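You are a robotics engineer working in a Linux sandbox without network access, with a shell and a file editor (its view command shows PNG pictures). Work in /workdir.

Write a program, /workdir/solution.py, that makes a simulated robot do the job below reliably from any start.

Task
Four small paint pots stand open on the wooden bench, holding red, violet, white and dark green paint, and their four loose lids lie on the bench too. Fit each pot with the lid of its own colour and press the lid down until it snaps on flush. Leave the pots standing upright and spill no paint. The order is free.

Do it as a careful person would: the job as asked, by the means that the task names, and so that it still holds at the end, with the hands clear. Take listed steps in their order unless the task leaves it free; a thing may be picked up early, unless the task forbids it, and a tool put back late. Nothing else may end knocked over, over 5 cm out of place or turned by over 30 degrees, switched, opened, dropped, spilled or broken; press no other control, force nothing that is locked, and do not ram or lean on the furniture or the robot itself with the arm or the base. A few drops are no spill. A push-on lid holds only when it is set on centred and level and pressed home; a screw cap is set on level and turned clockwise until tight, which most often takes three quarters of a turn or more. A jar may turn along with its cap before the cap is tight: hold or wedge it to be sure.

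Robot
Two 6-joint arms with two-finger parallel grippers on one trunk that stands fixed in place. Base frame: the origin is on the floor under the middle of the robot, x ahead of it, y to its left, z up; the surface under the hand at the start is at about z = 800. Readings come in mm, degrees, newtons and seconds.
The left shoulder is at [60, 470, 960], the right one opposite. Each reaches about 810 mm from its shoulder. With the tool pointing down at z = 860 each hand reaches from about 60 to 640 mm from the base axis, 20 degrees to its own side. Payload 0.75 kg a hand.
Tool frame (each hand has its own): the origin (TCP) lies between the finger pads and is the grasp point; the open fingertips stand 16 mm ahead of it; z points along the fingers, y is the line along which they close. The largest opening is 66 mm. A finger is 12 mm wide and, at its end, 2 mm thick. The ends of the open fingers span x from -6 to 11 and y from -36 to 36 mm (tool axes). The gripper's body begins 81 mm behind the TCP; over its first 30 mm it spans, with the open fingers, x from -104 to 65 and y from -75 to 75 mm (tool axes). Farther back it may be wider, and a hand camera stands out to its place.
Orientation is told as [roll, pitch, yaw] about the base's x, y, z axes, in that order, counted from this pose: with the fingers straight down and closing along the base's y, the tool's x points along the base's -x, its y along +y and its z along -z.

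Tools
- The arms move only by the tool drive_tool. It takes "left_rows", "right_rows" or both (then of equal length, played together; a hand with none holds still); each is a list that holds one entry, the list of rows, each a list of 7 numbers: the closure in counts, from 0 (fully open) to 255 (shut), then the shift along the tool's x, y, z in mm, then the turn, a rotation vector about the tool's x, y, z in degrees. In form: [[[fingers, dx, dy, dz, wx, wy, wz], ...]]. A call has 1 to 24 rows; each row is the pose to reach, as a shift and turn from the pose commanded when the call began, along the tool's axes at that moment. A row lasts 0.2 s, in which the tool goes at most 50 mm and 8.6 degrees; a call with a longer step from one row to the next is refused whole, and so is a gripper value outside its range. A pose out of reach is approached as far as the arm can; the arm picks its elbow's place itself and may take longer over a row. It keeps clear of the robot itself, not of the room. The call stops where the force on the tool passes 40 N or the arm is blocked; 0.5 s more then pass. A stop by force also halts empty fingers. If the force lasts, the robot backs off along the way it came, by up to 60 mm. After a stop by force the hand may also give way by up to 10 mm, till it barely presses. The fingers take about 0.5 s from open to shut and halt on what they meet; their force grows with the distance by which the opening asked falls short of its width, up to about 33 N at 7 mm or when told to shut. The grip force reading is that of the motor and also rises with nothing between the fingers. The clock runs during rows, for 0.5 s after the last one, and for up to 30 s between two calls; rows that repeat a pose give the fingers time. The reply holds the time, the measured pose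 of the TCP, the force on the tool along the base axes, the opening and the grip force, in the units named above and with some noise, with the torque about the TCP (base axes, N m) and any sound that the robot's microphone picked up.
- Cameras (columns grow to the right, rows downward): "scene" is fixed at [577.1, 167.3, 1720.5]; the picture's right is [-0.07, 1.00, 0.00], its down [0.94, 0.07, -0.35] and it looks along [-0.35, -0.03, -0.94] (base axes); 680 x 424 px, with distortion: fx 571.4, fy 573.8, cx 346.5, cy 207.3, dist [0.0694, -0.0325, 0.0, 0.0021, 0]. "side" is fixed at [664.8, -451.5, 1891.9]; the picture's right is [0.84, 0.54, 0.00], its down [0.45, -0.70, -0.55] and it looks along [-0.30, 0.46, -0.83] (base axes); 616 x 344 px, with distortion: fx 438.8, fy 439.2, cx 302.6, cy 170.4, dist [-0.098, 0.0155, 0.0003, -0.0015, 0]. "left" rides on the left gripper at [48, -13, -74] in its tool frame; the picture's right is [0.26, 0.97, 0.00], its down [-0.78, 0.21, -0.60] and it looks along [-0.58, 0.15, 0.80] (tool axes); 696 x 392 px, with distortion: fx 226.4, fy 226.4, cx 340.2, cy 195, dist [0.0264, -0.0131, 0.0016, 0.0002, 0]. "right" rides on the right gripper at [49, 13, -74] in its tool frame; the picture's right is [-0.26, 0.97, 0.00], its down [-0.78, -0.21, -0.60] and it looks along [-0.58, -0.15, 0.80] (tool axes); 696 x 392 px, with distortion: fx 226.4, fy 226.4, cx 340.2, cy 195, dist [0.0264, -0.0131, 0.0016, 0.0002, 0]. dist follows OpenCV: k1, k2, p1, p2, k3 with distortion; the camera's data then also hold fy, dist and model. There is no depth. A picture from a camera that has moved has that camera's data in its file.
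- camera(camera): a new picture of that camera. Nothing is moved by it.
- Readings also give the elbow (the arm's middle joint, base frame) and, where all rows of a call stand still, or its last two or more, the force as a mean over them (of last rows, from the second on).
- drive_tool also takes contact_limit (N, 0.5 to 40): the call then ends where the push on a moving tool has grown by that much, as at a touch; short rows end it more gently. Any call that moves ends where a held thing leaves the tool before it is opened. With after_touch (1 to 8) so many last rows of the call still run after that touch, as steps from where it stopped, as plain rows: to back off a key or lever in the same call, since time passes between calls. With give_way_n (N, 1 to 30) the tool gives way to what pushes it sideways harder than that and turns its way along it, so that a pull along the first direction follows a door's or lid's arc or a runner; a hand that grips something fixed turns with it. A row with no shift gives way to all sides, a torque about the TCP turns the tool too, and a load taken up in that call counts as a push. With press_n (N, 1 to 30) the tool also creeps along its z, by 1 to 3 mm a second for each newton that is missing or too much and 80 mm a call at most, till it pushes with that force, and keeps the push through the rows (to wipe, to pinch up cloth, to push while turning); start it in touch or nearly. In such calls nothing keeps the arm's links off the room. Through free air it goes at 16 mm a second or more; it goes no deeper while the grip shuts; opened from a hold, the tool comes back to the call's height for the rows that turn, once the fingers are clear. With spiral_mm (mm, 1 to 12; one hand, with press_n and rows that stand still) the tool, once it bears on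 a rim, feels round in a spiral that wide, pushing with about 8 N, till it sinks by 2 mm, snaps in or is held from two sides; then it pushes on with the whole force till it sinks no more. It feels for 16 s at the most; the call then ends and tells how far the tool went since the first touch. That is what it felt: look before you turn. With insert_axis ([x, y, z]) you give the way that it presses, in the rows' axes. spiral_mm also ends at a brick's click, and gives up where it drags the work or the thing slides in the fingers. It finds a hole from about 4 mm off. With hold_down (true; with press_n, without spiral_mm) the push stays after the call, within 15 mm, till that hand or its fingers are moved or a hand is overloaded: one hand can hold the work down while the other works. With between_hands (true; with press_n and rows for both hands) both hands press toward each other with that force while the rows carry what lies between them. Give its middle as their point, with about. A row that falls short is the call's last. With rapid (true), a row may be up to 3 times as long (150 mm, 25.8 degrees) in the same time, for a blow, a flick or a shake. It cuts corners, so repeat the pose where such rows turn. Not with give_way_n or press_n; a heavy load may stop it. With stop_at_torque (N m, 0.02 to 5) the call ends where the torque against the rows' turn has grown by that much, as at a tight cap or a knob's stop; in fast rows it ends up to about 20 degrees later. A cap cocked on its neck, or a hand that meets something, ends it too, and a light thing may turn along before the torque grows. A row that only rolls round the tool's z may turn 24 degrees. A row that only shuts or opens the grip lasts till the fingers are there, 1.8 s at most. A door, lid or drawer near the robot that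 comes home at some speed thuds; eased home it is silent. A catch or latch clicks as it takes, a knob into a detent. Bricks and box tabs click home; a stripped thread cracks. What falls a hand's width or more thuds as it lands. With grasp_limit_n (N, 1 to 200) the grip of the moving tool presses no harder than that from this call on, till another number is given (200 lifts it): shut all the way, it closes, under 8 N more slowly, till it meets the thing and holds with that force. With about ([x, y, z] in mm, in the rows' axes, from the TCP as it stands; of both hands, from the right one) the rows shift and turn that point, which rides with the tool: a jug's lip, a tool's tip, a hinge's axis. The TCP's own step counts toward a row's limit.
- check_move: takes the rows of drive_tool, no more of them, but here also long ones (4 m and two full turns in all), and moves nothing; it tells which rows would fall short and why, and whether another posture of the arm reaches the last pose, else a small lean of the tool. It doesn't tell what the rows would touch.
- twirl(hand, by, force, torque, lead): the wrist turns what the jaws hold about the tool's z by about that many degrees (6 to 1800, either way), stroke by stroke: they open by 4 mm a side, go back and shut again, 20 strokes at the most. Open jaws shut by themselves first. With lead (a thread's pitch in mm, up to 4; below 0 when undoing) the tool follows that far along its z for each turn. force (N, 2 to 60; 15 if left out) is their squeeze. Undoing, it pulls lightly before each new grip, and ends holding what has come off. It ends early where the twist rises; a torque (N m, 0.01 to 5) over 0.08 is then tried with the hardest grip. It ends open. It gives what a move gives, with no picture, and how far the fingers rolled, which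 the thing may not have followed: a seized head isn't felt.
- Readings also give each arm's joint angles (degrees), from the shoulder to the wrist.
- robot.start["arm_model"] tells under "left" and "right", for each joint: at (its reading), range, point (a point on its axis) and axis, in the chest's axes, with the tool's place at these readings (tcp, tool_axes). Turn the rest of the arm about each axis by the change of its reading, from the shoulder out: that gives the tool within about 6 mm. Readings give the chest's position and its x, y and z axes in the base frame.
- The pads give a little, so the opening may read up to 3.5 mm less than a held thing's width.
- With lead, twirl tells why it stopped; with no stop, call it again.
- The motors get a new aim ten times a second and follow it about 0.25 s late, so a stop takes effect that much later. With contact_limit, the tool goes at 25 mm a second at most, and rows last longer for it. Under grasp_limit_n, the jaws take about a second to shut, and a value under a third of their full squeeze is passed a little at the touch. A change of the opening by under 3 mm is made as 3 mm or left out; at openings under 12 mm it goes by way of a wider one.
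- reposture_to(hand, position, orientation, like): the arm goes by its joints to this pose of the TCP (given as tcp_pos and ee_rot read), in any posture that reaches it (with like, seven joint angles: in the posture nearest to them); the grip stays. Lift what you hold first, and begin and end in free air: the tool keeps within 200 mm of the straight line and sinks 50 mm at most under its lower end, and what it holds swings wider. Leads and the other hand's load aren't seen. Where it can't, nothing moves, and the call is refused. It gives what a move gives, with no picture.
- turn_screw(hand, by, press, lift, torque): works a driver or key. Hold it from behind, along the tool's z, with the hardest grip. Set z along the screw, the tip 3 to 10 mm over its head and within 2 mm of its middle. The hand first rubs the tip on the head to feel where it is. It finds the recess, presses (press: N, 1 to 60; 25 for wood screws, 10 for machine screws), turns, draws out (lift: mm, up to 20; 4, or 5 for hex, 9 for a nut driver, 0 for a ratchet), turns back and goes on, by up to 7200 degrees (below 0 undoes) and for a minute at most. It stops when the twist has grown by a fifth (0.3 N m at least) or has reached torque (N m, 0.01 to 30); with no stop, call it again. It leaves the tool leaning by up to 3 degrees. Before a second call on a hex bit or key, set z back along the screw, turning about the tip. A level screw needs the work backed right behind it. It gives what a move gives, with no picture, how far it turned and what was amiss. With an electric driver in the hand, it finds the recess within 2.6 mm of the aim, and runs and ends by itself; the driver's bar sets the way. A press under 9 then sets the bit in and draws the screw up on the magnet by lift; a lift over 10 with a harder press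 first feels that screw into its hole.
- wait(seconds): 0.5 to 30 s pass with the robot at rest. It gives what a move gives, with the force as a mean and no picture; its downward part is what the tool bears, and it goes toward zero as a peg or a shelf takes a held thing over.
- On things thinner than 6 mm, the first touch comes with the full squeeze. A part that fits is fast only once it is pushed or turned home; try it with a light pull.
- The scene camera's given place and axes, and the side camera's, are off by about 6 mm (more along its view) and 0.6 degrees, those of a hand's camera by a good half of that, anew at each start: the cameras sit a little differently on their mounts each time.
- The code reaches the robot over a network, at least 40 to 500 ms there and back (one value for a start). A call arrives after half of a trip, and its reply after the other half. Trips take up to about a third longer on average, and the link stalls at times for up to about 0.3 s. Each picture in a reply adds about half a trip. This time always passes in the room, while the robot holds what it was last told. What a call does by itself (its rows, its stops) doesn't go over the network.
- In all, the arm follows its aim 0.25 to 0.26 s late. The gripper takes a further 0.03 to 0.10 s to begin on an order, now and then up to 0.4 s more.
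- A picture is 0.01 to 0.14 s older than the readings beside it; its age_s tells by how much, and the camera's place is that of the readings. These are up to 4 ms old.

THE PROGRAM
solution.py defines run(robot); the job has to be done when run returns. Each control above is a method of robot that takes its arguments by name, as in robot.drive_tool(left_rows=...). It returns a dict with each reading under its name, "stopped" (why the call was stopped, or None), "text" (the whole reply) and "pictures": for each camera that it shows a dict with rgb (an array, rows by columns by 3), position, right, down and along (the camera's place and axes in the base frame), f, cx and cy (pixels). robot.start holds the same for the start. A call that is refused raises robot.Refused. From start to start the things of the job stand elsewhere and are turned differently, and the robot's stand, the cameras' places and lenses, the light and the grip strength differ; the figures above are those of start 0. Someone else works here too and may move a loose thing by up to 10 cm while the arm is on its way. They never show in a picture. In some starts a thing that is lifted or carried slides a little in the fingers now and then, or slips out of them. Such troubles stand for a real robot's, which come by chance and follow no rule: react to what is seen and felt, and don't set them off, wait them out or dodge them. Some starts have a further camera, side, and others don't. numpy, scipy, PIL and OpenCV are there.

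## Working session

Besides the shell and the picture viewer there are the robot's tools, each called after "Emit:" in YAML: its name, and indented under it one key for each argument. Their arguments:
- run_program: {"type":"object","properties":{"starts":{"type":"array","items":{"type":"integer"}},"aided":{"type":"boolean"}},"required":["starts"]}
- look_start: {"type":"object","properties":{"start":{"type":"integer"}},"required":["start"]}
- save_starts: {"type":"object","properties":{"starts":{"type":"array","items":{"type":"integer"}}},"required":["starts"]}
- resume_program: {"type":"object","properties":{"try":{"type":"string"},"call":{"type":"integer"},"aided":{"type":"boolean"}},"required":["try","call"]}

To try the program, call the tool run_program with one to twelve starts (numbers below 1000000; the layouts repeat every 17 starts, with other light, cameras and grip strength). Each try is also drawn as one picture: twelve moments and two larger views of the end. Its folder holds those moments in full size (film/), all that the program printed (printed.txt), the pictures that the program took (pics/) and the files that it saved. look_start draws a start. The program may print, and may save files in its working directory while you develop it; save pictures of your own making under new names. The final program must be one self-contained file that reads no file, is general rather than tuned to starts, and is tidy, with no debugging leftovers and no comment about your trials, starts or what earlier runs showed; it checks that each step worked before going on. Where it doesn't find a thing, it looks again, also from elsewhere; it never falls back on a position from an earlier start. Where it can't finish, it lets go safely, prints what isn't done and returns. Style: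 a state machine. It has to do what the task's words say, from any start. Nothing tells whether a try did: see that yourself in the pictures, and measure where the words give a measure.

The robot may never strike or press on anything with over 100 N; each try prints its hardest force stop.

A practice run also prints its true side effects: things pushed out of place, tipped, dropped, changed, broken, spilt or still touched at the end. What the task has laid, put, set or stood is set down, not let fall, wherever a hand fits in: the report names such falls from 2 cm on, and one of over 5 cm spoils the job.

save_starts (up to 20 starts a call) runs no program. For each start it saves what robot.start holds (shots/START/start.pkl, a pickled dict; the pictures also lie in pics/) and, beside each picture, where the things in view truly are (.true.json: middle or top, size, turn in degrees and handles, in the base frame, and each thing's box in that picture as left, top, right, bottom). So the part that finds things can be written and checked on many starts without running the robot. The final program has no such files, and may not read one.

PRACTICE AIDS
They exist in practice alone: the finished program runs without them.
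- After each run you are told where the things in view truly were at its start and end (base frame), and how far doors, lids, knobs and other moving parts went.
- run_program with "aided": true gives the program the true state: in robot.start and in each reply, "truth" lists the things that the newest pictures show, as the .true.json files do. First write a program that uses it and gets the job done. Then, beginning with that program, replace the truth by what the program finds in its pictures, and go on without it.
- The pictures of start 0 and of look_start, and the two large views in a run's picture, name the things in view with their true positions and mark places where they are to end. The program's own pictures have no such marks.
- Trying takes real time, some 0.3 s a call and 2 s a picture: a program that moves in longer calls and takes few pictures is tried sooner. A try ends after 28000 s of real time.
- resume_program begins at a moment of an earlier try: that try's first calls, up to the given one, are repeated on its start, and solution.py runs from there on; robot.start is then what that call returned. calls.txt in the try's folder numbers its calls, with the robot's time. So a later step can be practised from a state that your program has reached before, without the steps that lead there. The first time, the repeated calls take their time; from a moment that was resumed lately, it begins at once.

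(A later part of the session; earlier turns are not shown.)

View /tmp/s182.png

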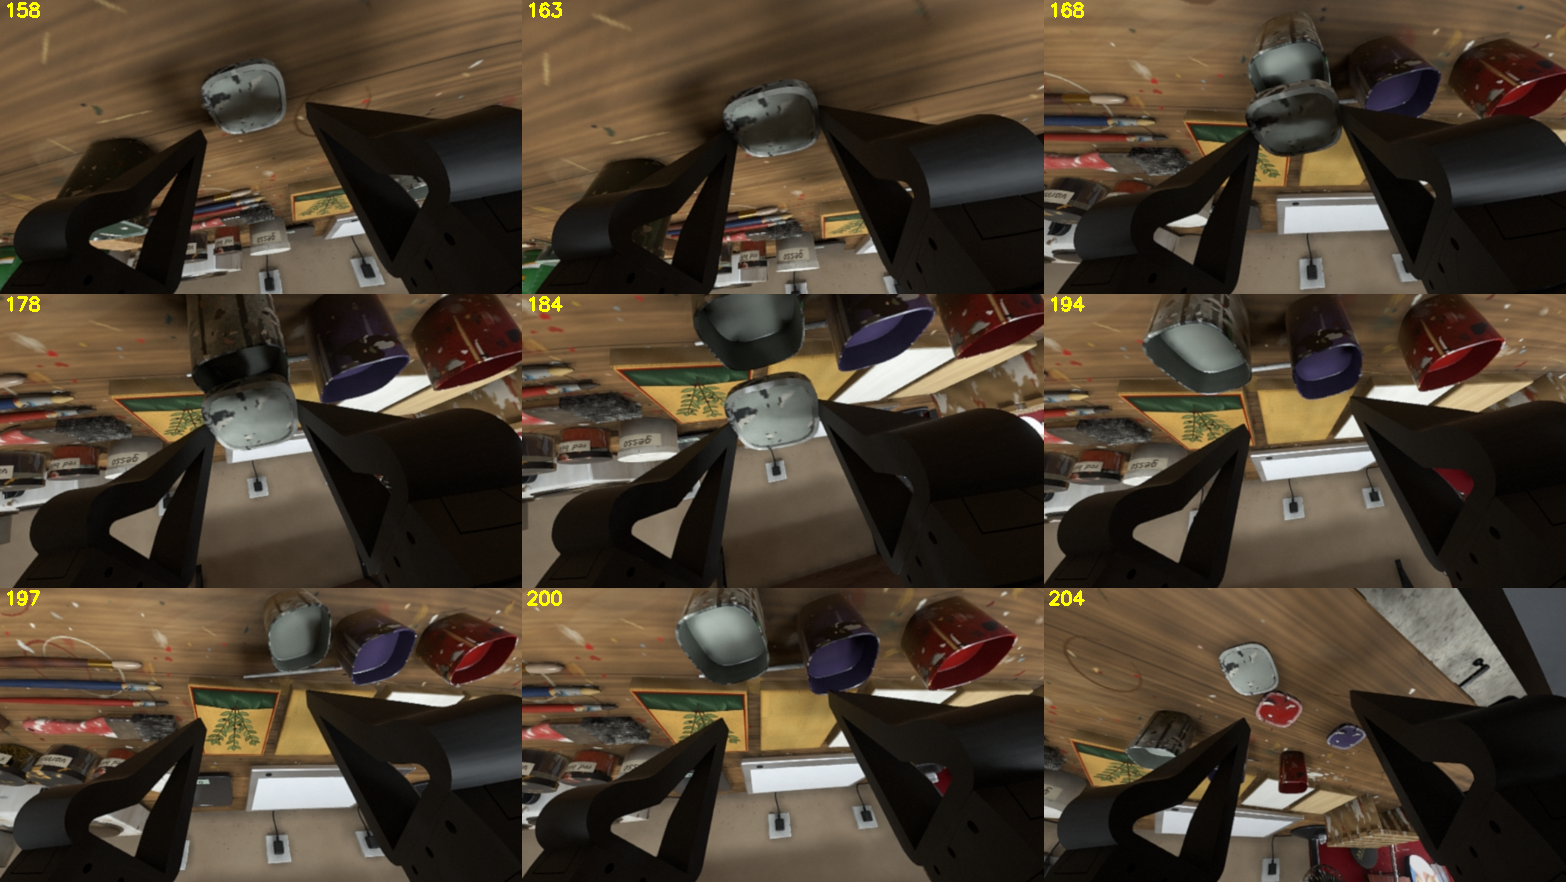

